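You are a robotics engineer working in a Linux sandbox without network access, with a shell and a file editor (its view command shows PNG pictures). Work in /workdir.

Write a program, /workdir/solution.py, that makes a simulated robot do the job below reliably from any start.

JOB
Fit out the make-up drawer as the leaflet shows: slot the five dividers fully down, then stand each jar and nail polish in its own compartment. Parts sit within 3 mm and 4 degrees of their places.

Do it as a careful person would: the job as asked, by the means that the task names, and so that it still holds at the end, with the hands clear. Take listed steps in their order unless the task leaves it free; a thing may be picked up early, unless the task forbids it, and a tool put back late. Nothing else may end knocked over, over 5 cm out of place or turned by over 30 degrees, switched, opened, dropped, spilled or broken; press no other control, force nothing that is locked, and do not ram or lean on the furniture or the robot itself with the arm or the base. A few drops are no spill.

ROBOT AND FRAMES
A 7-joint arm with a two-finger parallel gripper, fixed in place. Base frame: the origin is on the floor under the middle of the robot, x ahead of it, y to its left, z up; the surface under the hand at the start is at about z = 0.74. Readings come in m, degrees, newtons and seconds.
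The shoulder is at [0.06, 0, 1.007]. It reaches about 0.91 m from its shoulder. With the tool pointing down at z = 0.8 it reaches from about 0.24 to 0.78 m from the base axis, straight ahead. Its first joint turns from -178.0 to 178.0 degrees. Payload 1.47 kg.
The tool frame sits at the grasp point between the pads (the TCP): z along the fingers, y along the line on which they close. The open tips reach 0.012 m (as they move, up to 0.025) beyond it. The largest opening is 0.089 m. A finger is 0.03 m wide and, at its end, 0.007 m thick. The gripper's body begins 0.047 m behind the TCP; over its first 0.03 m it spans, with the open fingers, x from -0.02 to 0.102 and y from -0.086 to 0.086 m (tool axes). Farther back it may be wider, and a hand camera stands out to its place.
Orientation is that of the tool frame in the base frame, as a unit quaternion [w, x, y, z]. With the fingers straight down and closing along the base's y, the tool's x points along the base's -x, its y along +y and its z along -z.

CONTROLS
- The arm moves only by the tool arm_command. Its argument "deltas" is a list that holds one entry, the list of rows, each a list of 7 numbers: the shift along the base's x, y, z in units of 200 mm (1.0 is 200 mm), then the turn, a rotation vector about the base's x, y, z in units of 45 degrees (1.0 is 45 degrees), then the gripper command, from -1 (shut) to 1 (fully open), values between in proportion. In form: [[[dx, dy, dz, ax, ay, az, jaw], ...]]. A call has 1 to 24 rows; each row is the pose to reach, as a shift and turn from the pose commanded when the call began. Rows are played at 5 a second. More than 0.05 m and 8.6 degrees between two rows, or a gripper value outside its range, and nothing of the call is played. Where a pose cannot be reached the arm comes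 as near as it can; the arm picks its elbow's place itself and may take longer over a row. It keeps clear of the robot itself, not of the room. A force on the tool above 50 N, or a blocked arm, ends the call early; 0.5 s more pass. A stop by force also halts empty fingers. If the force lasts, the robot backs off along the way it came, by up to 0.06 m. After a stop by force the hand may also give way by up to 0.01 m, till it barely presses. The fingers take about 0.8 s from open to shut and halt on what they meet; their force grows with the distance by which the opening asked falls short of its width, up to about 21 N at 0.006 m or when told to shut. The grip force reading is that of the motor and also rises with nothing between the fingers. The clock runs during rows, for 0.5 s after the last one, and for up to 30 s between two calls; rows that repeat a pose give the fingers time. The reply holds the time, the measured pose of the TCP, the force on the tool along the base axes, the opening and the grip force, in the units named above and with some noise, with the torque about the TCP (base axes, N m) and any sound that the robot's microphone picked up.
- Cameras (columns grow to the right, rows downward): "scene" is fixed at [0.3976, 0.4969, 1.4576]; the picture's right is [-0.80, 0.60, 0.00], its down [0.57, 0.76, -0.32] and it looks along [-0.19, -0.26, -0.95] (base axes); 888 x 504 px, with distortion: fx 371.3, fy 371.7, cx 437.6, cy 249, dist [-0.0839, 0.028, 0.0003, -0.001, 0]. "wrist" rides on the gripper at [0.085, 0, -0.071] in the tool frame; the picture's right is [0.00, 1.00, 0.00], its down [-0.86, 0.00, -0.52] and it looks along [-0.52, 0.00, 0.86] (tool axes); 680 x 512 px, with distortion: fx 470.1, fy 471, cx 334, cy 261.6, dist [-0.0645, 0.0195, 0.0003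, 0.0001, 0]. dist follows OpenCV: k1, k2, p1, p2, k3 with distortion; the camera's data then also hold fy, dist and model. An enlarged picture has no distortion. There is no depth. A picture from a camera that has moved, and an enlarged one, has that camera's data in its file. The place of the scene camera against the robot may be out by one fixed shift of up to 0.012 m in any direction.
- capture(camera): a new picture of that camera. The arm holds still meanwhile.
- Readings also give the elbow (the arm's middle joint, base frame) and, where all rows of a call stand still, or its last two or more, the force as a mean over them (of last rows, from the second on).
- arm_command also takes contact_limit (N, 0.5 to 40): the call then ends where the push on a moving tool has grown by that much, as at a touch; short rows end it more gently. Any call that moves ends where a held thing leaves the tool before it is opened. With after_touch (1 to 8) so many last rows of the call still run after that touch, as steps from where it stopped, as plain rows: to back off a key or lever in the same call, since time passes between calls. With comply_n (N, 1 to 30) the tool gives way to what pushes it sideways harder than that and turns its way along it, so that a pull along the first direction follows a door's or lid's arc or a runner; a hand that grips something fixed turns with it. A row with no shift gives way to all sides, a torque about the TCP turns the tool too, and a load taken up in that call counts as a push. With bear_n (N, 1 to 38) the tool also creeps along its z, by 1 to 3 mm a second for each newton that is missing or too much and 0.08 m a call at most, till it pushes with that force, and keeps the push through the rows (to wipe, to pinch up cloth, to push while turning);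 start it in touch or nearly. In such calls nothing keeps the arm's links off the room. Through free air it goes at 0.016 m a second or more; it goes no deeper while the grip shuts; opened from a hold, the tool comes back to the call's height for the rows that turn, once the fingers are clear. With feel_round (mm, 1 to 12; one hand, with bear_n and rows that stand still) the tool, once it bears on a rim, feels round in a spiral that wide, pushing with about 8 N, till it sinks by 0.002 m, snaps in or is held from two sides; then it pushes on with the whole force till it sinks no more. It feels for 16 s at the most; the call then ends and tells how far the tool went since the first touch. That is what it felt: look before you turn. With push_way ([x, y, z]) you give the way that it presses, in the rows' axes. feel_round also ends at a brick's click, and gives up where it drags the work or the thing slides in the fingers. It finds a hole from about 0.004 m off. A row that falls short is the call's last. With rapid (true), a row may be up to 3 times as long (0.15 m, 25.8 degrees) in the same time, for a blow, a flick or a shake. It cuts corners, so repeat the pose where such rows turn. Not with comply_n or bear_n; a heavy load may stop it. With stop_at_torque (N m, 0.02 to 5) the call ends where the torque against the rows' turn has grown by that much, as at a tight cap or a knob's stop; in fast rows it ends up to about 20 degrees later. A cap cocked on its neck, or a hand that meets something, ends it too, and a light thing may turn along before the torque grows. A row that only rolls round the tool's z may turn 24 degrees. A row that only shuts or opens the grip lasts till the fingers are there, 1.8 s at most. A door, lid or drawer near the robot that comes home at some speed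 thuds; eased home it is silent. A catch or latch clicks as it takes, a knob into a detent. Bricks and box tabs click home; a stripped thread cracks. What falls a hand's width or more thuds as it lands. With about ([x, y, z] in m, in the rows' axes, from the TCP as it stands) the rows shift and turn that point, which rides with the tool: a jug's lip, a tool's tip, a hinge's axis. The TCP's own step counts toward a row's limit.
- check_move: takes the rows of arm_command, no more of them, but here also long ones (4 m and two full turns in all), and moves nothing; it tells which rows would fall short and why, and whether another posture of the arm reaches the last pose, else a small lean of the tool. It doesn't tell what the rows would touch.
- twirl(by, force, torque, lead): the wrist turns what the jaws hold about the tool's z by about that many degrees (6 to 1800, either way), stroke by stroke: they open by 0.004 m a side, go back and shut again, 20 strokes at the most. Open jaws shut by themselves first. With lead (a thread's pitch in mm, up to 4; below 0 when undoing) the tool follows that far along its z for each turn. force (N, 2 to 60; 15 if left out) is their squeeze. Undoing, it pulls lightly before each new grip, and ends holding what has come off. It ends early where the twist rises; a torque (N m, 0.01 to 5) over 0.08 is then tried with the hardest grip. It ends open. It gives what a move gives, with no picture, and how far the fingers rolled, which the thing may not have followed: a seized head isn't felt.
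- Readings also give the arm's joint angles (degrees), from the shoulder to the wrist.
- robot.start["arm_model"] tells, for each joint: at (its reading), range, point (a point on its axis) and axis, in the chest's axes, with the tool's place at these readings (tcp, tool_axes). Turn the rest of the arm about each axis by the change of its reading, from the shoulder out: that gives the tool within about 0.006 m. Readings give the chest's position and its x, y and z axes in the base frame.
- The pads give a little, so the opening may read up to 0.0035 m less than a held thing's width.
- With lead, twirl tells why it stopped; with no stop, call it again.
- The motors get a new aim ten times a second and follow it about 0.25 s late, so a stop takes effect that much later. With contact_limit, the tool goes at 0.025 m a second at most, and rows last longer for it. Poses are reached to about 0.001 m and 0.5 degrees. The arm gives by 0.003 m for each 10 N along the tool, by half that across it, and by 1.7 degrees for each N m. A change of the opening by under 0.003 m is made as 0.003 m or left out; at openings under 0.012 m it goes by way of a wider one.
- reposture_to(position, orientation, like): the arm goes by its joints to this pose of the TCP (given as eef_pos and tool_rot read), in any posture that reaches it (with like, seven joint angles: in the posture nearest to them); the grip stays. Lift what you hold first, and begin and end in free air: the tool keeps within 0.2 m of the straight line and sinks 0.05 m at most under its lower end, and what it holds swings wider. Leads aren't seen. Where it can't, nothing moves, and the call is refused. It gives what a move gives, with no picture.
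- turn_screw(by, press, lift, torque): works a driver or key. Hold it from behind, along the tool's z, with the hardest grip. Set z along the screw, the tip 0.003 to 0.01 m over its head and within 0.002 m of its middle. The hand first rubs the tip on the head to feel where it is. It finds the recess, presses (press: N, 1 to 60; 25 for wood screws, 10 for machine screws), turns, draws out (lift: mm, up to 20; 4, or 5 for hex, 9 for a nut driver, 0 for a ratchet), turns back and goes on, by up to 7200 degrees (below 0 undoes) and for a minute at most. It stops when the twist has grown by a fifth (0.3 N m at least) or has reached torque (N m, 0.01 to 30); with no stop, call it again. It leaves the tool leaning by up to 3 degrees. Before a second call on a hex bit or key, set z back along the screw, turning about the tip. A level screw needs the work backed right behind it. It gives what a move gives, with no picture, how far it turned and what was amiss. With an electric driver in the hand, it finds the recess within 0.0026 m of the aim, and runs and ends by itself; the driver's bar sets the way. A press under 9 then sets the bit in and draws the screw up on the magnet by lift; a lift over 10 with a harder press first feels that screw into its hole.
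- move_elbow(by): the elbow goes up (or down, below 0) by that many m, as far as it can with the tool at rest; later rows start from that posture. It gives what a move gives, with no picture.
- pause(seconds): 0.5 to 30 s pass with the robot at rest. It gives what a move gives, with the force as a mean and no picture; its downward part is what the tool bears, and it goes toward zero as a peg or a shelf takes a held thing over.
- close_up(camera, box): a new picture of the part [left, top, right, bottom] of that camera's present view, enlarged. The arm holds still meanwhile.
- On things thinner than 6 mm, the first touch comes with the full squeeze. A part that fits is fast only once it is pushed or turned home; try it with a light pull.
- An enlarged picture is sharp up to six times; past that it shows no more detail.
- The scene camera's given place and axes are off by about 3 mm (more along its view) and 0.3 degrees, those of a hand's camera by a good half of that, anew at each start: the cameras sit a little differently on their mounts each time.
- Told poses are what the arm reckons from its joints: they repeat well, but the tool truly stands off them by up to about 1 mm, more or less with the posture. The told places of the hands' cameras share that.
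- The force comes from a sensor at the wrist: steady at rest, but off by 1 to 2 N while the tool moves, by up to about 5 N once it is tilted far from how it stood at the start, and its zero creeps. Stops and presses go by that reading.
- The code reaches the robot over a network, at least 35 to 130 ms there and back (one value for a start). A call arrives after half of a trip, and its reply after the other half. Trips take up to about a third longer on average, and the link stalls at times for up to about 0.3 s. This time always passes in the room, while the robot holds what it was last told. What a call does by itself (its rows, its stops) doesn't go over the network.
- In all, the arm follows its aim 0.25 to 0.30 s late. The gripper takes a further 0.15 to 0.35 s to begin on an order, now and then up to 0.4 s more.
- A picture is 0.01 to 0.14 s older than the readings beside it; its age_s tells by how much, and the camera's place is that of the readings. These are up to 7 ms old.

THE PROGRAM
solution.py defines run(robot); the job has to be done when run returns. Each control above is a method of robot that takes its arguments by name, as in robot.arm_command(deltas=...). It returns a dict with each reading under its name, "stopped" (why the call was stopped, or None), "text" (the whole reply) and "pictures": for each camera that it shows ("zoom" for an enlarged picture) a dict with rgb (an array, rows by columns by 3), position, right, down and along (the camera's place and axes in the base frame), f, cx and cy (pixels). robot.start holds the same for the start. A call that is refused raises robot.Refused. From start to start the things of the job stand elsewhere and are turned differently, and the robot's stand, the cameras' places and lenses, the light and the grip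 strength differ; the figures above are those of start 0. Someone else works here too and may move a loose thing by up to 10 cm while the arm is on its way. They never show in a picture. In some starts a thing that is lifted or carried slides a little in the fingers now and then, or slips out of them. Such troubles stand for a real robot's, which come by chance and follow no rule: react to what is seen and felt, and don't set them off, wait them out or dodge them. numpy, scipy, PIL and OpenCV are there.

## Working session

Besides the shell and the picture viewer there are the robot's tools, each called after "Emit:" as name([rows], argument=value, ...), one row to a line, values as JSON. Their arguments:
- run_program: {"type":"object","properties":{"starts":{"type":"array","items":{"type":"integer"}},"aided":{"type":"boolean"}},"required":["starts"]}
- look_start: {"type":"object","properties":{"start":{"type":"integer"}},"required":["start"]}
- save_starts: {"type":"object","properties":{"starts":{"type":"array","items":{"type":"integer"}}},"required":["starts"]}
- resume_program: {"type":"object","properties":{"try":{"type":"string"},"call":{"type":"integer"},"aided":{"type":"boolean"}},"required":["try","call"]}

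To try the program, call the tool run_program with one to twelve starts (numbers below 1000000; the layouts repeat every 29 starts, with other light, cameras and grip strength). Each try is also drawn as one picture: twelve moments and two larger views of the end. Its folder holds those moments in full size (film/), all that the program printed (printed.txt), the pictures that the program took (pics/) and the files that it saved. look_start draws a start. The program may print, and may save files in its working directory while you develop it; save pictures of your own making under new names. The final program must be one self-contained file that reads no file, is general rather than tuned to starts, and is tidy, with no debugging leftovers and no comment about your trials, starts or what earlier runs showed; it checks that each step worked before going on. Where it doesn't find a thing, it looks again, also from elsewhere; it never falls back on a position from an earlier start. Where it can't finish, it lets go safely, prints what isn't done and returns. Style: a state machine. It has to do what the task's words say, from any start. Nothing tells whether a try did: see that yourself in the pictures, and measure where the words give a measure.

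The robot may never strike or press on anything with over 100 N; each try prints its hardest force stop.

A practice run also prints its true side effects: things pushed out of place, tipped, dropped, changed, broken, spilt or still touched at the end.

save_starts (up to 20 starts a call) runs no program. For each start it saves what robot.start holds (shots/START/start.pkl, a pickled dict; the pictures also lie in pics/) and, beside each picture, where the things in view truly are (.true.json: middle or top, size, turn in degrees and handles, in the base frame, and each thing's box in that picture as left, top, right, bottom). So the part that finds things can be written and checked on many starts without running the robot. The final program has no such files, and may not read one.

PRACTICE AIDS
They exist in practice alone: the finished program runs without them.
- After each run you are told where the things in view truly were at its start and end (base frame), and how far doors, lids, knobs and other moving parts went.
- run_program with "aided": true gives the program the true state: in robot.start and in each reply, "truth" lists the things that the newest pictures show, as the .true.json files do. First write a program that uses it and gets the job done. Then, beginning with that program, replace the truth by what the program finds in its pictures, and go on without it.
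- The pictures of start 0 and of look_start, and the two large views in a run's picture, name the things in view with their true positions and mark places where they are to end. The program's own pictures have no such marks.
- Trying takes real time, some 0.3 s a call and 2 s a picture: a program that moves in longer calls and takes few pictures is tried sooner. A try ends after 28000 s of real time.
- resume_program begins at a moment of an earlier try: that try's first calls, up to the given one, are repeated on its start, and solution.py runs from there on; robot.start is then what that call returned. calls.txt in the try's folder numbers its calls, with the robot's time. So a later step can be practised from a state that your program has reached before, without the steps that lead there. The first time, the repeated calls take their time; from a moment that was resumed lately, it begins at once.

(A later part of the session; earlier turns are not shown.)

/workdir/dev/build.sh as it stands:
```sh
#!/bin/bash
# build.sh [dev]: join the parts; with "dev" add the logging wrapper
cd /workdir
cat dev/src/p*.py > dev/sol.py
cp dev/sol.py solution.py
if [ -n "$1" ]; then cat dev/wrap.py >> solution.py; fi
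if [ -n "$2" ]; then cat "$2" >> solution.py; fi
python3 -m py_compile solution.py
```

```bash
cd /workdir; sed -n 1,330p dev/src/p7_job.py
```

```text
# ---------------------------------------------------------------- the job

# How far each part of a pose may be off (x, y, z, then the turns about them) when it is fitted.
LEVEL = (0.02, 0.02, 0.0005, 0.1 * DEG, 0.1 * DEG, 3 * DEG)
LOOSE = (0.02, 0.02, 0.004, 0.5 * DEG, 0.5 * DEG, 3 * DEG)
STOOD = (0.01, 0.005, 0.0005, 0.2 * DEG, 0.1 * DEG, 2 * DEG)
WIDE = (14, 8, 4, 2.5, 2)

ALL_GREEN = Body(np.array([(-2, -2, TABLE_Z, 2, 2, BOARD_Z, GREEN)]), np.eye(4))
TOLERANCE = 0.0025
LEAST_SUPPORT = {'jar': 0.55, 'nail polish': 0.42}


def stood(pose):
    """A divider's pose put upright on the board, with x pointing away from the robot."""
    away = pose if pose[:2, 0] @ pose[:2, 3] > 0 else pose @ HALF_TURN
    return level_pose((*pose[:2, 3], BOARD_Z + DIVIDER_HEIGHT / 2), yaw_of(away))


@dataclass(eq=False)
class Part:
    """A divider or an item: its model, and its place in the drawer's frame."""
    name: str
    kind: str
    model: object
    place: np.ndarray = None
    done: bool = False
    astray: bool = False
    picks: int = 0
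    presses: int = 0
    failures: int = 0
    missed_at: np.ndarray = None
    aimed_at: np.ndarray = None


class Job:
    MOST_TROUBLES, MOST_PICKS = 30, 12

    def __init__(self, robot):
        self.arm = Arm(robot)
        self.kinematics = self.arm.kinematics
        self.drawer = self.board = self.plan = None
        self.leaflets, self.dividers, self.items = [], [], []
        self.drawer_found = self.calibrated = self.surveyed = self.inspected = False
        self.part = self.move = self.hold = self.taken_at = None
        self.close_views, self.troubles = [], []

    def run(self):
        state = self.choose
        while state:
            try:
                state = state()
            except (Trouble, self.arm.robot.Refused) as trouble:
                self.troubles.append(str(trouble))
                state = self.recover if len(self.troubles) < self.MOST_TROUBLES + 4 else None
        self.report()

    def report(self):
        missing = [p.name for p in self.dividers + self.items if not p.done]
        if missing or not self.dividers:
            print('Not done:', ', '.join(missing) if self.dividers else 'any of it', '-', *self.troubles[-1:])
        else:
            print('The drawer is fitted out.')

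    # -- what is known of the scene

    def fitted_drawer(self):
        """The drawer with the dividers that are in it."""
        boxes = [placed_boxes(d.model.boxes, d.place) for d in self.dividers if d.done]
        return Body(np.vstack([self.drawer.boxes, *boxes]), self.drawer.pose)

    def surroundings(self, but=None):
        """All things that have been found, apart from the drawer and its dividers."""
        parts = [d for d in self.dividers if not d.done] + self.items
        things = [p.model for p in parts if p is not but and p.model.pose is not None]
        return [thing for thing in (self.board, *self.leaflets, *things) if thing]

    def scene(self, but=None):
        return [self.fitted_drawer(), *self.surroundings(but)]

    def in_drawer(self, x, y, z):
        return apply(self.drawer.pose, (x, y, z))

    @property
    def back(self):
        """The direction from the drawer's front to its back."""
        return yaw_of(self.drawer.pose) + np.pi / 2

    # -- looking

    @property
    def variation(self):
        """A turn that gives other views after a failure."""
        return (0, 35, -35)[self.part.failures % 3] * DEG

    def look(self, target, distance, yaw, lean=0.0):
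        """A picture of the target from the hand, which leans and turns further if it has to."""
        for swing, more in product((0, 40, -40, 90, -90, 180), range(0, 46, 5)):
            pose = camera_aim(target, distance, yaw + swing * DEG, lean + more * DEG)
            if self.kinematics.reaches(pose) and clearance(pose, FULL_OPENING, self.scene()) > 0.02:
                self.arm.travel(pose)
                self.arm.grip(FULL_OPENING)
                return self.arm.view()
        raise Trouble('there is no pose to look from')

    def track_drawer(self, view, spread=LEVEL):
        """Fit the drawer in a view, searching for it if it has been moved. What is in it goes along."""
        drawer, others = self.fitted_drawer(), self.surroundings() if self.board else [ALL_GREEN]
        fit = fit_thing([view], drawer, spread, others)
        if fit.support < 0.6:
            pose, _ = seek_body(view, drawer, 0.12, 24 * DEG)
            fit = max(fit, fit_thing([view], drawer.at(pose), spread, others, WIDE), key=lambda f: f.count)
        note('drawer', fit)
        self.drawer_found = fit.support > 0.5 and fit.count >= 30
        if not self.drawer_found:
            raise Trouble('the drawer is not seen')
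        self.drawer.pose = level_pose((*fit.pose[:2, 3], BOARD_Z), yaw_of(fit.pose))
        for part in self.dividers + self.items:
            if part.done:
                part.model.pose = self.drawer.pose @ part.place
        return fit

    def locate(self, part, views, wanted, guess=None):
        """Find an item in some views and put its model there. Returns how well it fits, or zero."""
        others = self.scene(part)
        fit = locate_item(views, part.model.at(guess), others, wanted)
        note('locate', part.name, fit)
        if fit.support < LEAST_SUPPORT[part.kind]:
            return 0.0
        part.model.pose = grounded(part.model.at(fit.pose), [self.drawer, self.board])
        part.model.pose = refit_item(views, part.model, others).pose
        return fit.support

    def locate_on_floor(self, part, views):
        """The same for an item that stands in a compartment, which only the last view, from above, shows well."""
        for seed in item_seeds(views[-1:], part.model):
            x, y, _ = apply(invert(self.drawer.pose), seed)
            if abs(x) < INSIDE_HALF[0] and abs(y) < INSIDE_HALF[1]:
                fit = refit_item(views[-1:], part.model.at(make_pose(self.in_drawer(x, y, FLOOR_TOP))), self.scene(part))
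                note('on floor', part.name, fit)
                if fit.support > 0.6:
                    part.model.pose = right_way_up(views, part.model.at(fit.pose))
                    return fit.support
        return 0.0

    def misplacement(self, part):
        """Look straight down on an item in the drawer. Returns how far it stands from its place."""
        view = self.look((self.drawer.pose @ part.place)[:3, 3], 0.27, self.back + self.variation, 31 * DEG)
        self.track_drawer(view)
        place = self.drawer.pose @ part.place
        fit = refit_item([view], part.model.at(place), self.scene(part))
        note('placed', part.name, fit, apply(invert(self.drawer.pose), fit.pose[:3, 3]) - part.place[:3, 3])
        if fit.support < 0.6:
            raise Trouble(f'the {part.name} does not stand in its compartment')
        part.model.pose = fit.pose
        return gap(fit.pose, place)[0]

    # -- states: what comes next

    def choose(self):
        """Name the first step that is still to be done. An item that keeps failing waits for the others."""
        waiting = ([d for d in self.dividers if not d.done][:1]
                   or sorted((i for i in self.items if not i.done), key=lambda i: i.failures // 4))
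        self.part = next((p for p in waiting if p.picks < self.MOST_PICKS), None)
        if len(self.troubles) >= self.MOST_TROUBLES or (waiting and not self.part):
            return self.withdraw
        if not self.drawer_found:
            return self.find_drawer
        if not self.calibrated:
            return self.calibrate_camera
        if not self.plan:
            return self.read_leaflet
        if not self.board:
            return self.find_rack
        if self.part in self.dividers:
            return self.find_divider
        if not self.surveyed:
            return self.survey_items
        if self.part:
            return self.find_item
        return self.withdraw if self.inspected else self.inspect

    def recover(self):
        """After a trouble: put back what is held, and get the hand into free air."""
        arm, part = self.arm, self.part
        if part:
            part.failures, part.astray = part.failures + 1, True
        if self.hold is not None and arm.holding:
            arm.carry(shifted(self.taken_at, UP * 0.05), max(self.taken_at[2, 3] + HOVER, 0.90), 0.06)
            arm.feel(shifted(self.taken_at, -UP * 0.003), 5)
            part.model.pose = arm.pose @ self.hold
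            self.release(arm.opening + 0.010)
        elif self.hold is not None:
            fallen = arm.pose @ self.hold
            part.model.pose, self.hold = shifted(fallen, UP * (BOARD_Z - fallen[2, 3])), None
        arm.move(arm.raised(arm.aim, Arm.TRAVEL_Z), 0.015)
        return self.choose

    def withdraw(self):
        self.arm.move(self.arm.raised(self.arm.aim, 1.0, self.arm.free_radius))
        return None

    # -- states: getting to know the scene

    def find_drawer(self):
        """Search the scene camera's picture first, then look round with the hand."""
        arm = self.arm
        azimuths = sorted(np.arange(-90, 91, 36) * DEG, key=lambda a: -heading(a) @ arm.pose[:3, 3])
        for azimuth in (None, *azimuths):
            if azimuth is not None:
                arm.travel(camera_aim(0.55 * heading(azimuth) + BOARD_Z * UP, 0.5, azimuth, 31 * DEG))
            pose, score = seek_drawer(arm.view('scene' if azimuth is None else 'wrist'))
            note('seek', pose, score)
            if score > 0.55:
                self.drawer = Body(drawer_boxes(), pose)
                view = self.look(self.in_drawer(0, 0.02, 0), 0.45, self.back, 31 * DEG)
                self.drawer.pose, score = seek_body(view, self.fitted_drawer(), 0.12, 24 * DEG)
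                note('seek', self.drawer.pose, score)
                if score > 0.5:
                    self.track_drawer(view, LOOSE)
                    return self.choose
        raise Trouble('the drawer is not found')

    def calibrate_camera(self):
        """Views of the drawer from several sides tell how the hand's camera really sits."""
        fits = []
        for distance, side, lean in ((0.45, 0, 31), (0.29, 90, 10), (0.29, -90, 10), (0.29, 0, 10)):
            view = self.look(self.in_drawer(0, 0, 0.02), distance, self.back + side * DEG, lean * DEG)
            fits.append(self.track_drawer(view, LOOSE))
        self.arm.mounting = calibrate(fits)
        note('mounting', self.arm.mounting)
        self.track_drawer(view)
        self.calibrated = True
        return self.choose

    def find_leaflet(self, x, y):
        """Look for a leaflet that stands about there, in the drawer's frame. It becomes an obstacle."""
        view = self.look(self.in_drawer(0.92 * x, y + 0.03, 0.07), 0.47, self.back, 62 * DEG)
        pose, score = seek_leaflet(view, self.drawer.pose @ level_pose((x, y, TABLE_Z - BOARD_Z), 0))
        note('leaflet', pose, score)
        if score < 0.5:
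            return None
        self.leaflets.append(Body(np.array([(-CARD_HALF, 0, -0.1, CARD_HALF, CARD_HEIGHT, 0, OTHER)]), pose @ CARD))
        return view, pose

    def read_leaflet(self):
        for y, x in product((0.24, 0.31, 0.17), (0, -0.12, 0.12)):
            self.leaflets = []
            found = self.find_leaflet(x, y)
            if found:
                view, pose = found
                self.plan = read_plan(self.arm.close_up(view, plan_corners(pose)), pose)
                note('plan', self.plan)
            if self.plan:
                self.arm.free_radius = pose[:3, 3] @ pose[:3, 1] - 0.07
                x, y, _ = apply(invert(self.drawer.pose), pose[:3, 3])
                self.find_leaflet(x + 2 * CARD_HALF + 0.06, y + 0.04)
                return self.choose
        raise Trouble('the leaflet cannot be read')

    def find_rack(self):
        """Fit the board, which carries the rack with the dividers."""
        rack = [placed_boxes(divider_boxes(kind), rack_pose(x)) for kind, x in RACK]
        board = Body(np.vstack([board_boxes(), *rack]), self.drawer.pose)
        views = [self.look(self.in_drawer(0.26, 0.02, 0), 0.47, self.back, 31 * DEG)]
        for x in (-0.24, -0.14, -0.34):
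            views.append(self.look(self.in_drawer(x, 0.02, 0), 0.47, self.back, 31 * DEG))
            pose, _ = seek_body(views[-1], board, 0.14, 24 * DEG, WHITE)
            fit = fit_thing(views, board.at(pose), LEVEL, [self.drawer], WIDE)
            note('board', fit)
            if fit.support > 0.6:
                self.board = Body(board_boxes(), level_pose((*fit.pose[:2, 3], BOARD_Z), yaw_of(fit.pose)))
                self.dividers = [Part(f'{kind} divider', kind, Body(divider_boxes(kind), self.board.pose @ rack_pose(x)))
                                 for kind, x in RACK]
                self.items = [Part(f'{colour} {kind}', kind, Turned(colour, kind, None),
                                   make_pose((*self.plan[colour], FLOOR_TOP))) for colour, kind in ITEMS]
                return self.choose
        raise Trouble('the rack is not found')

    # -- taking and aiming, for all parts

    def close_in(self, tool):
        """Bring the open fingers round the part, from just above it."""
        self.part.picks += 1
        if self.arm.feel(tool, 5, 0.004):
            self.arm.move(backed(self.arm.aim, 0.03), 0.01)
            raise Trouble('the fingers met something')

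    def take(self, grasp):
        """Grip, check the width and lift."""
        arm, opening = self.arm, self.arm.asked
        arm.grip(0.0)
        note('gripped', arm.reading)
        if not arm.holding or not -0.005 < arm.opening - grasp.width < 0.0036:
            arm.grip(opening)
            arm.move(backed(arm.aim, 0.03), 0.01)
            raise Trouble('the part is not between the fingers')
        self.hold, self.taken_at = invert(grasp.tool), arm.aim
        arm.move(shifted(arm.aim, UP * 0.02), 0.007)

    def release(self, opening):
        self.hold = None
        self.arm.grip(opening)

    def tool_over(self, pose, height):
        """The tool's pose with the held part at a height over a pose."""
        return shifted(pose @ invert(self.hold), UP * height)

    def aim_over_place(self):
        """Follow the drawer until the held part hangs over its place."""
        part, arm = self.part, self.arm
        for _ in range(4):
            part.model.pose = arm.pose @ self.hold
            self.track_drawer(arm.view())
            place = self.drawer.pose @ part.place
            if np.linalg.norm((place - part.model.pose)[:2, 3]) < 0.008:
                return place
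            arm.carry(self.tool_over(place, HOVER), arm.aim[2, 3], 0.0)
        raise Trouble('the drawer does not stay put')

    # -- states: dividers

    def find_divider(self):
        """Look straight down on the divider where it should stand."""
        part, pose = self.part, self.part.model.pose
        if not part.astray:
            view = self.look(pose[:3, 3] + UP * 0.02, 0.29, yaw_of(stood(pose)), 31 * DEG)
            fit = fit_thing([view], part.model, STOOD, self.scene(part))
```

```bash
cd /workdir; sed -n 331,650p dev/src/p7_job.py; cat dev/wrap.py; cat dev/xitem.py
```

```text
            note('divider', fit)
            if fit.support > 0.7 and fit.sigma[0] < 0.001:
                part.model.pose = stood(fit.pose)
                if self.divider_grasp(part):
                    return self.pick_divider
        return self.search_divider

    def search_divider(self):
        """Find a divider in any posture: first where it was last, then all along the board."""
        part = self.part
        for spot in (part.model.pose[:3, 3], *(self.in_drawer(x, 0, 0) for x in (-0.25, 0, 0.3))):
            view = self.look(0.8 * spot + 0.2 * self.in_drawer(0, 0, 0), 0.42, self.back + self.variation, 31 * DEG)
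            self.track_drawer(view)
            others = self.scene(part)
            traces = [Traces(view, others, self.board)]
            line = trace_line(traces)
            if line is not None:
                traces += [Traces(self.look(line[:3, 3], 0.33, yaw_of(line) + side + self.variation), others, self.board)
                           for side in (-np.pi / 2, np.pi / 2)]
                fit = locate_divider(traces, part.kind, others)
                note('stray', fit, fit.pose[2, :3])
                if fit.support > 0.55 and fit.count > 40:
                    part.model.pose, self.close_views = fit.pose, [t.view for t in traces]
                    return self.judge_divider
        raise Trouble(f'a {part.name} is not found')

    def judge_divider(self):
        """It may stand ready to be taken, or sit in a slot already; else it has to be righted."""
        part, pose, others = self.part, self.part.model.pose, self.scene(self.part)
        for slot in self.free_slots():
            x, y, z = apply(invert(self.drawer.pose @ slot), pose[:3, 3])
            askew = abs((pose[:3, 0] @ (self.drawer.pose @ slot)[:3, 1:3]))
            if (max(abs(x), abs(y), abs(z) / 4) < 0.004 and (askew < (0.025, 0.07)).all() and tilt_of(pose) < 10 * DEG
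                    and part.presses < 2):
                part.place = slot
                return self.press_divider
        if tilt_of(pose) < 4 * DEG and abs(pose[2, 3] - stood(pose)[2, 3]) < 0.003:
            part.model.pose = stood(fit_thing(self.close_views, part.model.at(stood(pose)), STOOD, others).pose)
            if self.divider_grasp(part):
                return self.pick_divider
        return self.plan_rescue

    def plan_rescue(self):
        """Right a fallen divider. If there is no room for that, its neighbour goes first, or it is pushed free."""
        part = self.part
        planner = RescuePlanner(self.arm, part.model, self.scene(part), self.board, part.failures)
        rescue = planner.next_rescue(part.kind, self.drawer)
        if not rescue or part.failures > 3:
            for other in self.dividers:
                if other.kind == part.kind and not (other is part or other.done or other.astray) and self.divider_grasp(other):
                    self.part, part.failures = other, 0
                    return self.find_divider
            self.move = planner.freeing_push(part.kind)
            if self.move:
                note('shove', *self.move)
                return self.push_fallen
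        if not rescue:
            raise Trouble('there is no way to take a fallen divider')
        self.move = rescue
        note('rescue', self.move.grasp.width, self.move.taking.entry, self.move.taking.tool, self.move.taking.opening, self.move.target, self.move.setting.tool, self.move.grasp.tool[:3, 3])
        return self.lift_fallen

    def push_fallen(self):
        (start, end), arm = self.move, self.arm
        arm.travel(shifted(start, UP * 0.06))
        arm.grip(0.0)
        self.close_in(start)
        arm.feel(end, 8)
        arm.move(shifted(arm.aim, 0.1 * (start - end)[:3, 3]))
        arm.move(shifted(arm.aim, UP * 0.06), 0.015)
        self.part.failures, self.part.astray = 0, True
        return self.choose

    def lift_fallen(self):
        arm, taking = self.arm, self.move.taking
        arm.grip(taking.opening)
        arm.travel(stand_off(taking.entry))
        arm.true_up(backed(taking.entry, 0.03))
        self.close_in(taking.entry)
        arm.feel(taking.tool, 8, 0.004)
        self.take(self.move.grasp)
        return self.set_fallen

    def set_fallen(self):
        """Lower it until it bears, let go, and leave the way that a hand would come."""
        part, arm, setting = self.part, self.arm, self.move.setting
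        arm.travel(shifted(setting.tool, UP * 0.06), 0.98)
        arm.feel(shifted(setting.tool, -UP * 0.012), 6)
        note('laid', arm.pose, (arm.pose - setting.tool)[:3, 3] * 1e3, arm.reading)
        self.release(setting.opening)
        part.model.pose, part.astray, part.failures = self.move.target, tilt_of(self.move.target) > DEG, 0
        arm.feel(shifted(arm.aim, (setting.entry - setting.tool)[:3, 3]), 4)
        arm.move(backed(arm.aim, 0.045), 0.008)
        return self.choose

    def free_slots(self):
        taken = [d.place[:3, 3] for d in self.dividers if d.done and d.kind == self.part.kind]
        return [slot for slot in slot_poses(self.part.kind) if not any(np.allclose(slot[:3, 3], t) for t in taken)]

    def divider_grasp(self, part):
        """A grasp at the middle of a standing divider, as deep as there is room for and as upright as reach allows."""
        for z, lean in product((0, 0.007), np.arange(0, 41, 4) * DEG):
            grasp = pad_grasp(np.array([0.012 * np.tan(lean), 0, z]), DIVIDER_THICK, lean, 0.0)
            tool = part.model.pose @ grasp.tool
            if (self.kinematics.reaches(tool, shifted(tool, UP * 0.06), swing=Kinematics.SWING)
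                    and clearance(tool, 0.018, self.scene(part)) > 0.002):
                return grasp
        return None

    def pick_divider(self):
        part, arm, grasp = self.part, self.arm, self.divider_grasp(self.part)
        tool = part.model.pose @ grasp.tool
        arm.travel(shifted(tool, UP * 0.06))
        arm.grip(0.018)
        arm.true_up(shifted(tool, UP * 0.035))
        fit = fit_thing([arm.view()], part.model, (0.0002, *STOOD[1:]), self.scene(part), reaches=WIDE)
        note('hover', fit)
        if fit.support < 0.6 or gap(fit.pose, part.model.pose)[0] > 0.003:
            raise Trouble('the divider has moved')
        self.close_in(tool)
        self.take(grasp)
        arm.move(shifted(tool, UP * 0.06), 0.015)
        return self.carry_divider

    def carry_divider(self):
        part, slot = self.part, self.free_slots()[0]
        options = []
        for place in (slot, slot @ HALF_TURN):
            tool = self.tool_over(self.drawer.pose @ place, 0)
            if self.kinematics.reaches(tool, shifted(tool, UP * HOVER)):
                options.append((abs(self.kinematics.polar(tool)[3]), place))
        if not options:
            raise Trouble('the slot is out of reach')
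        part.place = min(options, key=lambda o: o[0])[1]
        hover = self.tool_over(self.drawer.pose @ part.place, HOVER)
        self.arm.carry(hover, hover[2, 3], 0.06)
        return self.slot_divider

    def slot_divider(self):
        part, arm = self.part, self.arm
        stop_height = Slotting(arm, self.hold, self.aim_over_place(), DIVIDER_LENGTH[part.kind]).lower()
        self.release(0.014)
        arm.move(shifted(arm.aim, UP * 0.06))
        part.model.pose = self.drawer.pose @ part.place
        part.done = stop_height < 0.0012
        return self.choose if part.done else self.press_divider

    def press_divider(self):
        """Press on its top edge near both ends with the shut fingers; that also tells its height."""
        part, arm, heights = self.part, self.arm, []
        part.model.pose, part.presses = self.drawer.pose @ part.place, part.presses + 1
        for x in np.array((-1, 1, -1)) * (DIVIDER_LENGTH[part.kind] / 2 - 0.035):
            press = pad_grasp(np.array([x, 0, DIVIDER_HEIGHT / 2]), 0.0, 0.0, 0.0)
            tool = min((part.model.pose @ press.tool @ spin for spin in EITHER_WAY),
                       key=lambda t: abs(wrap(self.kinematics.polar(t)[3] - 0.3)))
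            if not heights:
                arm.travel(shifted(tool, UP * 0.05))
                arm.grip(0.0)
            arm.move(shifted(tool, UP * 0.05))
            arm.feel(shifted(tool, -UP * 0.006), 10)
            heights.append(arm.pose[2, 3] - tool[2, 3])
            arm.move(shifted(tool, UP * 0.05))
        note('pressed', np.array(heights) * 1e3)
        if max(heights[1:]) > 0.002:
            raise Trouble('the divider is not fully down')
        part.done = True
        return self.choose

    # -- states: jars and nail polishes

    def overview(self, x):
        return self.look(self.in_drawer(x, -0.01, 0), 0.46, self.back - np.pi / 2 + self.variation, 31 * DEG)

    def survey_items(self):
        views = [self.overview(x) for x in (0.10, 0.32)]
        self.track_drawer(views[0])
        for part in self.items:
            self.locate(part, views, lambda seed: True)
        self.surveyed = True
        return self.choose

    def search_item(self):
        """Look over the whole table for an item, though not again where it was just missed."""
        part, views = self.part, []
        missed_at, part.missed_at = part.missed_at, None
        for x in (0.32, 0.10, -0.12, -0.34, 0.5):
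            views.append(self.overview(x))
            if x == 0.10:
                self.track_drawer(views[-1])
            if len(views) > 1 and self.locate(
                    part, views[-2:], lambda seed: missed_at is None or np.linalg.norm(seed - missed_at) > 0.025):
                return self.find_item
        raise Trouble(f'the {part.name} is not found')

    def find_item(self):
        """Close views from two sides, and from above if need be, give the item's place and posture."""
        part = self.part
        if part.model.pose is None:
            return self.search_item
        guess, middle = part.model.pose, part.model.middle
        part.model.pose, part.missed_at = None, middle  # until it is seen again
        azimuth = np.arctan2(middle[1], middle[0]) + self.variation

        def near(seed):
            return np.linalg.norm(seed - middle) < 0.16
        views = self.close_views = [self.look(middle, 0.27, azimuth + side * DEG) for side in (-55, 55)]
        if self.locate(part, views, near, guess) < 0.75:
            views.append(self.look(middle, 0.27, azimuth, 31 * DEG))
            if not (self.locate_on_floor(part, views) or self.locate(part, views, near, guess)):
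                part.model.pose = None
                raise Trouble(f'the {part.name} is not where it was')
        if np.linalg.norm(part.model.middle - middle) > 0.04:
            raise Trouble(f'the {part.name} has moved')
        in_place = gap(part.model.pose, self.drawer.pose @ part.place)[0] < 0.012
        return self.check_item if in_place and tilt_of(part.model.pose) < 2 * DEG else self.plan_move

    def plan_move(self):
        part, place = self.part, self.drawer.pose @ self.part.place
        move = self.move = Planner(self.arm, part.model, self.scene(part), self.board, part.failures).next_move(place)
        if not move:
            raise Trouble(f'there is no room to move the {part.name}')
        # The jaws centre what they grip, so a slight move aims off by what the last one missed across them.
        if move.slight and part.aimed_at is not None:
            across = (move.target @ move.setting.tool)[:3, 1]
            miss = across @ (part.model.pose - self.drawer.pose @ part.aimed_at)[:3, 3]
            move.target = shifted(move.target, -across * np.clip(miss, -TOLERANCE, TOLERANCE))
        note('move', self.move.final, part.model.pose @ self.move.taking.tool, self.move.target @ self.move.setting.tool, self.move.opening, self.move.taking.tool[:3, 3] * 1e3, 180 - tilt_of(self.move.taking.tool) / DEG, self.move.slight)
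        return self.pick_item

    def pick_item(self):
        """Take it. Before a slight move it has just been measured; else a last look comes first."""
        part, arm, move = self.part, self.arm, self.move
        arm.grip(move.opening)
        arm.travel(stand_off(part.model.pose @ move.taking.tool))
        if not move.slight:
            view, others = arm.view(), self.scene(part)
            fit = refit_item([view], part.model, others)
            note('hover', fit)
            shift = np.linalg.norm(part.model.at(fit.pose).middle - part.model.middle)
            if fit.marks[0].expected > 20 and (fit.support < 0.3 or shift > 0.005):
                raise Trouble(f'the {part.name} has moved')
            part.model.pose = refit_item([view, *self.close_views], part.model, others).pose
            note('refined', part.model.pose)
        tool = part.model.pose @ move.taking.tool
        arm.true_up(backed(tool, 0.03))
        self.close_in(tool)
        self.take(move.setting)
        return self.set_item if move.slight else self.leave_edge

    def leave_edge(self):
        """Bring it in from the table's front edge, as far as the way is clear, before it is lifted high."""
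        part, arm = self.part, self.arm
        x, y, _ = apply(invert(self.board.pose), part.model.middle)
        if y < -0.11:
            inward = self.board.pose[:3, :3] @ (np.clip(x, -0.3, 0.3) - x, -0.07 - y, 0.01)
            others, goal = [thing for thing in self.scene(part) if thing is not self.board], arm.aim
            for tool in arm.line(shifted(arm.aim, inward), 0.01):
                skin = apply(tool @ self.hold, ring_points(sum(SHAPES[part.kind], ())))
                room = min(clearance(tool, arm.opening, others), *(thing.distance(skin) for thing in others))
                if room < 0.012 or not arm.can_work_at(tool, tool):
                    break
                goal = tool
            note('inward', gap(goal, arm.aim)[0])
            arm.move(goal)
        return self.carry_item

    def carry_item(self):
        arm, move = self.arm, self.move
        hover = self.tool_over(move.target, HOVER)
        if max(tilt_of(pose @ UPSIDE_DOWN) for pose in (arm.aim, hover)) > 28 * DEG:
            arm.travel(hover)
        else:
            arm.carry(hover, max(hover[2, 3], 0.90), 0.03)
        if move.final:
            move.target = self.aim_over_place()
        arm.true_up(self.tool_over(move.target, HOVER - 0.015))
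        return self.set_item

    def set_item(self):
        """Lower the item until it touches, and let go."""
        part, arm, move = self.part, self.arm, self.move
        if not arm.feel(self.tool_over(move.target, 0.008), 4, 0.005):
            arm.true_up(arm.aim)
            arm.feel(self.tool_over(move.target, -0.006), 3.5, 0.0015)
        height = (arm.pose @ self.hold - move.target)[2, 3]
        note('set', arm.pose @ self.hold, (arm.pose @ self.hold - move.target)[:3, 3] * 1e3, arm.reading)
        if height > 0.03:
            raise Trouble(f'something is in the way of the {part.name}')
        self.release(move.setting.width + RELEASE)
        part.model.pose = move.target
        part.aimed_at = invert(self.drawer.pose) @ move.target if move.final else None
        arm.move(shifted(arm.aim, UP * 0.025), 0.008)
        return self.check_item if move.final else self.choose

    def check_item(self):
        """Measure it from above; if it stands off its place, it is moved by that much."""
        part = self.part
        part.done = self.misplacement(part) < min(TOLERANCE, 0.0015 + 0.0002 * part.picks)
        return self.choose if part.done or part.picks >= self.MOST_PICKS else self.plan_move

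    def inspect(self):
        """A last look at each thing in the drawer."""
        for part in self.items:
            self.part, part.done = part, False
            part.done = self.misplacement(part) < TOLERANCE
        self.inspected = all(part.done for part in self.items)
        return self.choose


def note(*what):
    pass


def run(robot):
    Job(robot).run()


# ======== development wrapper (not part of the final program)
import pickle as _pk
_LOG = []
_LAST = {}


def _fmt(x):
    if isinstance(x, Fit) and x.pose is None:
        return 'Fit(None)'
    if isinstance(x, Fit):
        return 'Fit(%s yaw %.2f tilt %.2f sup %.2f n %d sig %s)' % ((x.pose[:3, 3] * 1e3).round(1), yaw_of(x.pose) / DEG, tilt_of(x.pose) / DEG, x.support, x.count, np.r_[x.sigma[:3] * 1e3, x.sigma[3:] / DEG].round(2))
    if isinstance(x, dict) and 'eef_pos' in x:
        return 'R(%s F%s T%s w%.1f ff%s %s)' % ((np.array(x['eef_pos']) * 1e3).round(1), x['force'], x['torque'], x['gripper_width'] * 1e3, x['finger_force'], x['stopped'] or '')
    if isinstance(x, np.ndarray) and x.shape == (4, 4):
        return 'P(%s yaw %.2f tilt %.1f)' % ((x[:3, 3] * 1e3).round(1), yaw_of(x) / DEG, tilt_of(x) / DEG)
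    if isinstance(x, np.ndarray) and x.shape == (6,):
        return str(np.r_[x[:3] * 1e3, x[3:] / DEG].round(2))
    if isinstance(x, np.ndarray):
        return str(x.round(4))
    if isinstance(x, float):
        return '%.4g' % x
    return str(x)


def note(*what):
    _LOG.append('[%d] ' % _LAST.get('n', 0) + ' '.join(_fmt(w) for w in what))


class _Proxy:
    def __init__(self, robot):
        self._r, self.start, self.Refused, self.calls = robot, robot.start, robot.Refused, []

    def __getattr__(self, name):
        def call(**kw):
            _LAST['n'] = len(self.calls) + 1
            try:
                r = getattr(self._r, name)(**kw)
            except self.Refused as e:
                self.calls.append((name, kw, 'refused: %s' % e))
                note('REFUSED', name, e)
                raise
            keep = dict(r)
            keep['pictures'] = {c: {k: v for k, v in p.items() if k != 'rgb'} for c, p in r['pictures'].items()}
            self.calls.append((name, kw, keep))
            if r.get('stopped') and 'contact_limit' not in kw:
                note('STOP', name, r['stopped'])
            for line in r['text'].split('\n'):
                if any(w in line for w in ('sound', 'heard', 'thud', 'click', 'out of reach')):
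                    note('TEXT', line)
            return r
        return call


_run = run


def run(robot):
    import traceback, time
    proxy = _Proxy(robot)
    for name, f in list(vars(Job).items()):
        if callable(f) and f.__code__.co_argcount == 1 and not name.startswith('_') and name not in ('run', 'fitted_drawer', 'obstacles', 'holding', 'scene', 'surroundings', 'choose', 'report', 'aim_over_place', 'variation'):
            def wrapped(self, f=f, name=name):
                note('==', name, getattr(self.part, 'name', ''))
                try:
                    return f(self)
                except Trouble as e:
                    note('TROUBLE', name, e)
                    raise
            wrapped.__name__ = name
            setattr(Job, name, wrapped)
    t0 = time.process_time()
    try:
        _run(proxy)
    except Exception:
        note(traceback.format_exc())
        print('CRASH', traceback.format_exc()[-400:])
    note('cpu', time.process_time() - t0)
    open('log.txt', 'w').write('\n'.join(_LOG) + '\n')
    _pk.dump((robot.start, proxy.calls), open('calls.pkl', 'wb'))


# ======== practice only: let go of an item somewhere over the drawer
_play = Arm.play
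_DROP = {'job': None, 'seen': set(), 'rng': None}


def _drop_play(self, path, **options):
    job = _DROP['job']
    if job and job.hold is not None and job.part in job.items and job.move.final and not job.move.slight and job.part.name not in _DROP['seen'] and len(path) <= 24:
        local = [apply(invert(job.drawer.pose), p[:3, 3]) for p in path]
        over = [i for i, p in enumerate(local) if abs(p[0]) < 0.16 and abs(p[1]) < 0.12]
        if over and job.part.colour_wanted:
            n = max(1, int(_DROP['rng'].choice(over[:max(1, len(over) - 3)])) - 1)
            _DROP['seen'].add(job.part.name)
            wide = self.opening + 0.008
            rows = [[*((p[:3, 3] - self.aim[:3, 3]) / 0.2), *(turn_vector(p[:3, :3] @ self.aim[:3, :3].T) / (45 * DEG)),
                     -1.0 if i < n - 1 else 2 * wide / FULL_OPENING - 1] for i, p in enumerate(path[:n + 4])]
            self.reading = self.robot.arm_command(deltas=[np.array(rows).tolist()])
            self.aim = self.pose
            self.asked = wide
            note('DROPPED', job.part.name, local[n] * 1e3)
            return 'let go: the held thing left the tool'
    return _play(self, path, **options)


Arm.play = _drop_play
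_init, _recover = Job.__init__, Job.recover


def _drop_init(self, robot):
    _init(self, robot)
    _DROP['job'] = self
    _DROP['rng'] = np.random.default_rng(int(robot.start['pictures']['scene']['rgb'].astype(np.int64).sum()))


def _drop_recover(self):
    if self.part and self.part.failures >= 5:
        self.part.picks = 99
    return _recover(self)


Part.colour_wanted = True
Job.__init__, Job.recover, Job.MOST_TROUBLES = _drop_init, _drop_recover, 60
```

```bash
cd /workdir; cp -r dev/src dev/src_old8; dev/build.sh dev; tail -5 solution.py; cat dev/ev.py; cat dev/li.py
```

```text
        note(traceback.format_exc())
        print('CRASH', traceback.format_exc()[-400:])
    note('cpu', time.process_time() - t0)
    open('log.txt', 'w').write('\n'.join(_LOG) + '\n')
    _pk.dump((robot.start, proxy.calls), open('calls.pkl', 'wb'))
import sys; sys.path.insert(0,'/workdir/dev')
from dv import *
from collections import Counter
for d in sorted(glob.glob('runs/%s_*'%sys.argv[1])):
    r=Run(d); T=truths(r); s=d[5:]+' '
    if 'make-up drawer' in T:
        t=T['make-up drawer']; D=r.fitpose('drawer'); yaw=yaw_of(D)
        c=np.array(t['centre'])+0.0125*heading(yaw+np.pi/2); D=level_pose((c[0],c[1],BOARD_Z),yaw)
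        for c,k in ITEMS:
            t=T.get(c+' '+k)
            if t:
                p=apply(invert(D),t['centre']); e=min((p[:2]-q for q in np.array(COMPARTMENTS)),key=np.linalg.norm)
                s+='%s(%.1f,%.1f) '%(c[0:2],*e*1e3) if np.linalg.norm(e)<.02 else c[:2]+'-- '
    s+=' snags '+','.join(m.group(2) for m in re.finditer(r'seated (\S+) (\d+)',r.log))+' stops '+','.join('%.1f'%float(m.group(1)) for m in re.finditer(r'seated (\S+) (\d+)',r.log))
    s+=' picks %d cpu %s'%(r.log.count('gripped'),re.search(r'cpu (\S+)',r.log).group(1))
    print(s)
    for k,v in Counter(re.findall(r'TROUBLE (.*)',r.log)+re.findall(r'\] (REFUSED.*|TEXT.*|pressed.*|LOST)',r.log)).items(): print('      ',v,k[:150])
import sys; sys.path.insert(0,'/workdir/dev')
from dv import *
for d in sorted(glob.glob('runs/%s_*'%sys.argv[1])):
    r=Run(d); D=r.fitpose('drawer'); D[2,3]=BOARD_Z; print('==',d)
    L=r.log.split('\n'); cur={}
    for i,l in enumerate(L):
        m=re.match(r'\[(\d+)\] DROPPED (\w+) (jar|nail polish)',l)
        if not m: continue
        n=int(m.group(1)); name=m.group(2)+' '+m.group(3)
        t=next((t for k in range(n+1,len(r.calls)+1) if isinstance(r.calls[k-1][2],dict) and r.calls[k-1][2].get('pictures') for t in r.truth(k) if t['name']==name),None)
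        ev=[]; part=''
        for x in L[i+2:]:
            mm=re.match(r'\[\d+\] == \w+ (.*)',x)
            if mm: part=mm.group(1)
            if part==name:
                if 'TROUBLE' in x: ev.append({'has moved':'mv','no room':'NOWAY','met some':'MET','not where':'nw','not found':'nf','between':'BETW','left the':'LEFT','in the way':'INWAY','does not stand':'NOTSTAND'}.get(next((k for k in ('has moved','no room','met some','not where','not found','between','left the','in the way','does not stand') if k in x),''),x[-40:]))
                if '] move ' in x: ev.append('F' if 'move True' in x else 'm')
        print('  ',n,name,(apply(invert(D),t['centre'])*1e3).round() if t else None,'tilt',t and t.get('tilt',0),' '.join(ev))
```

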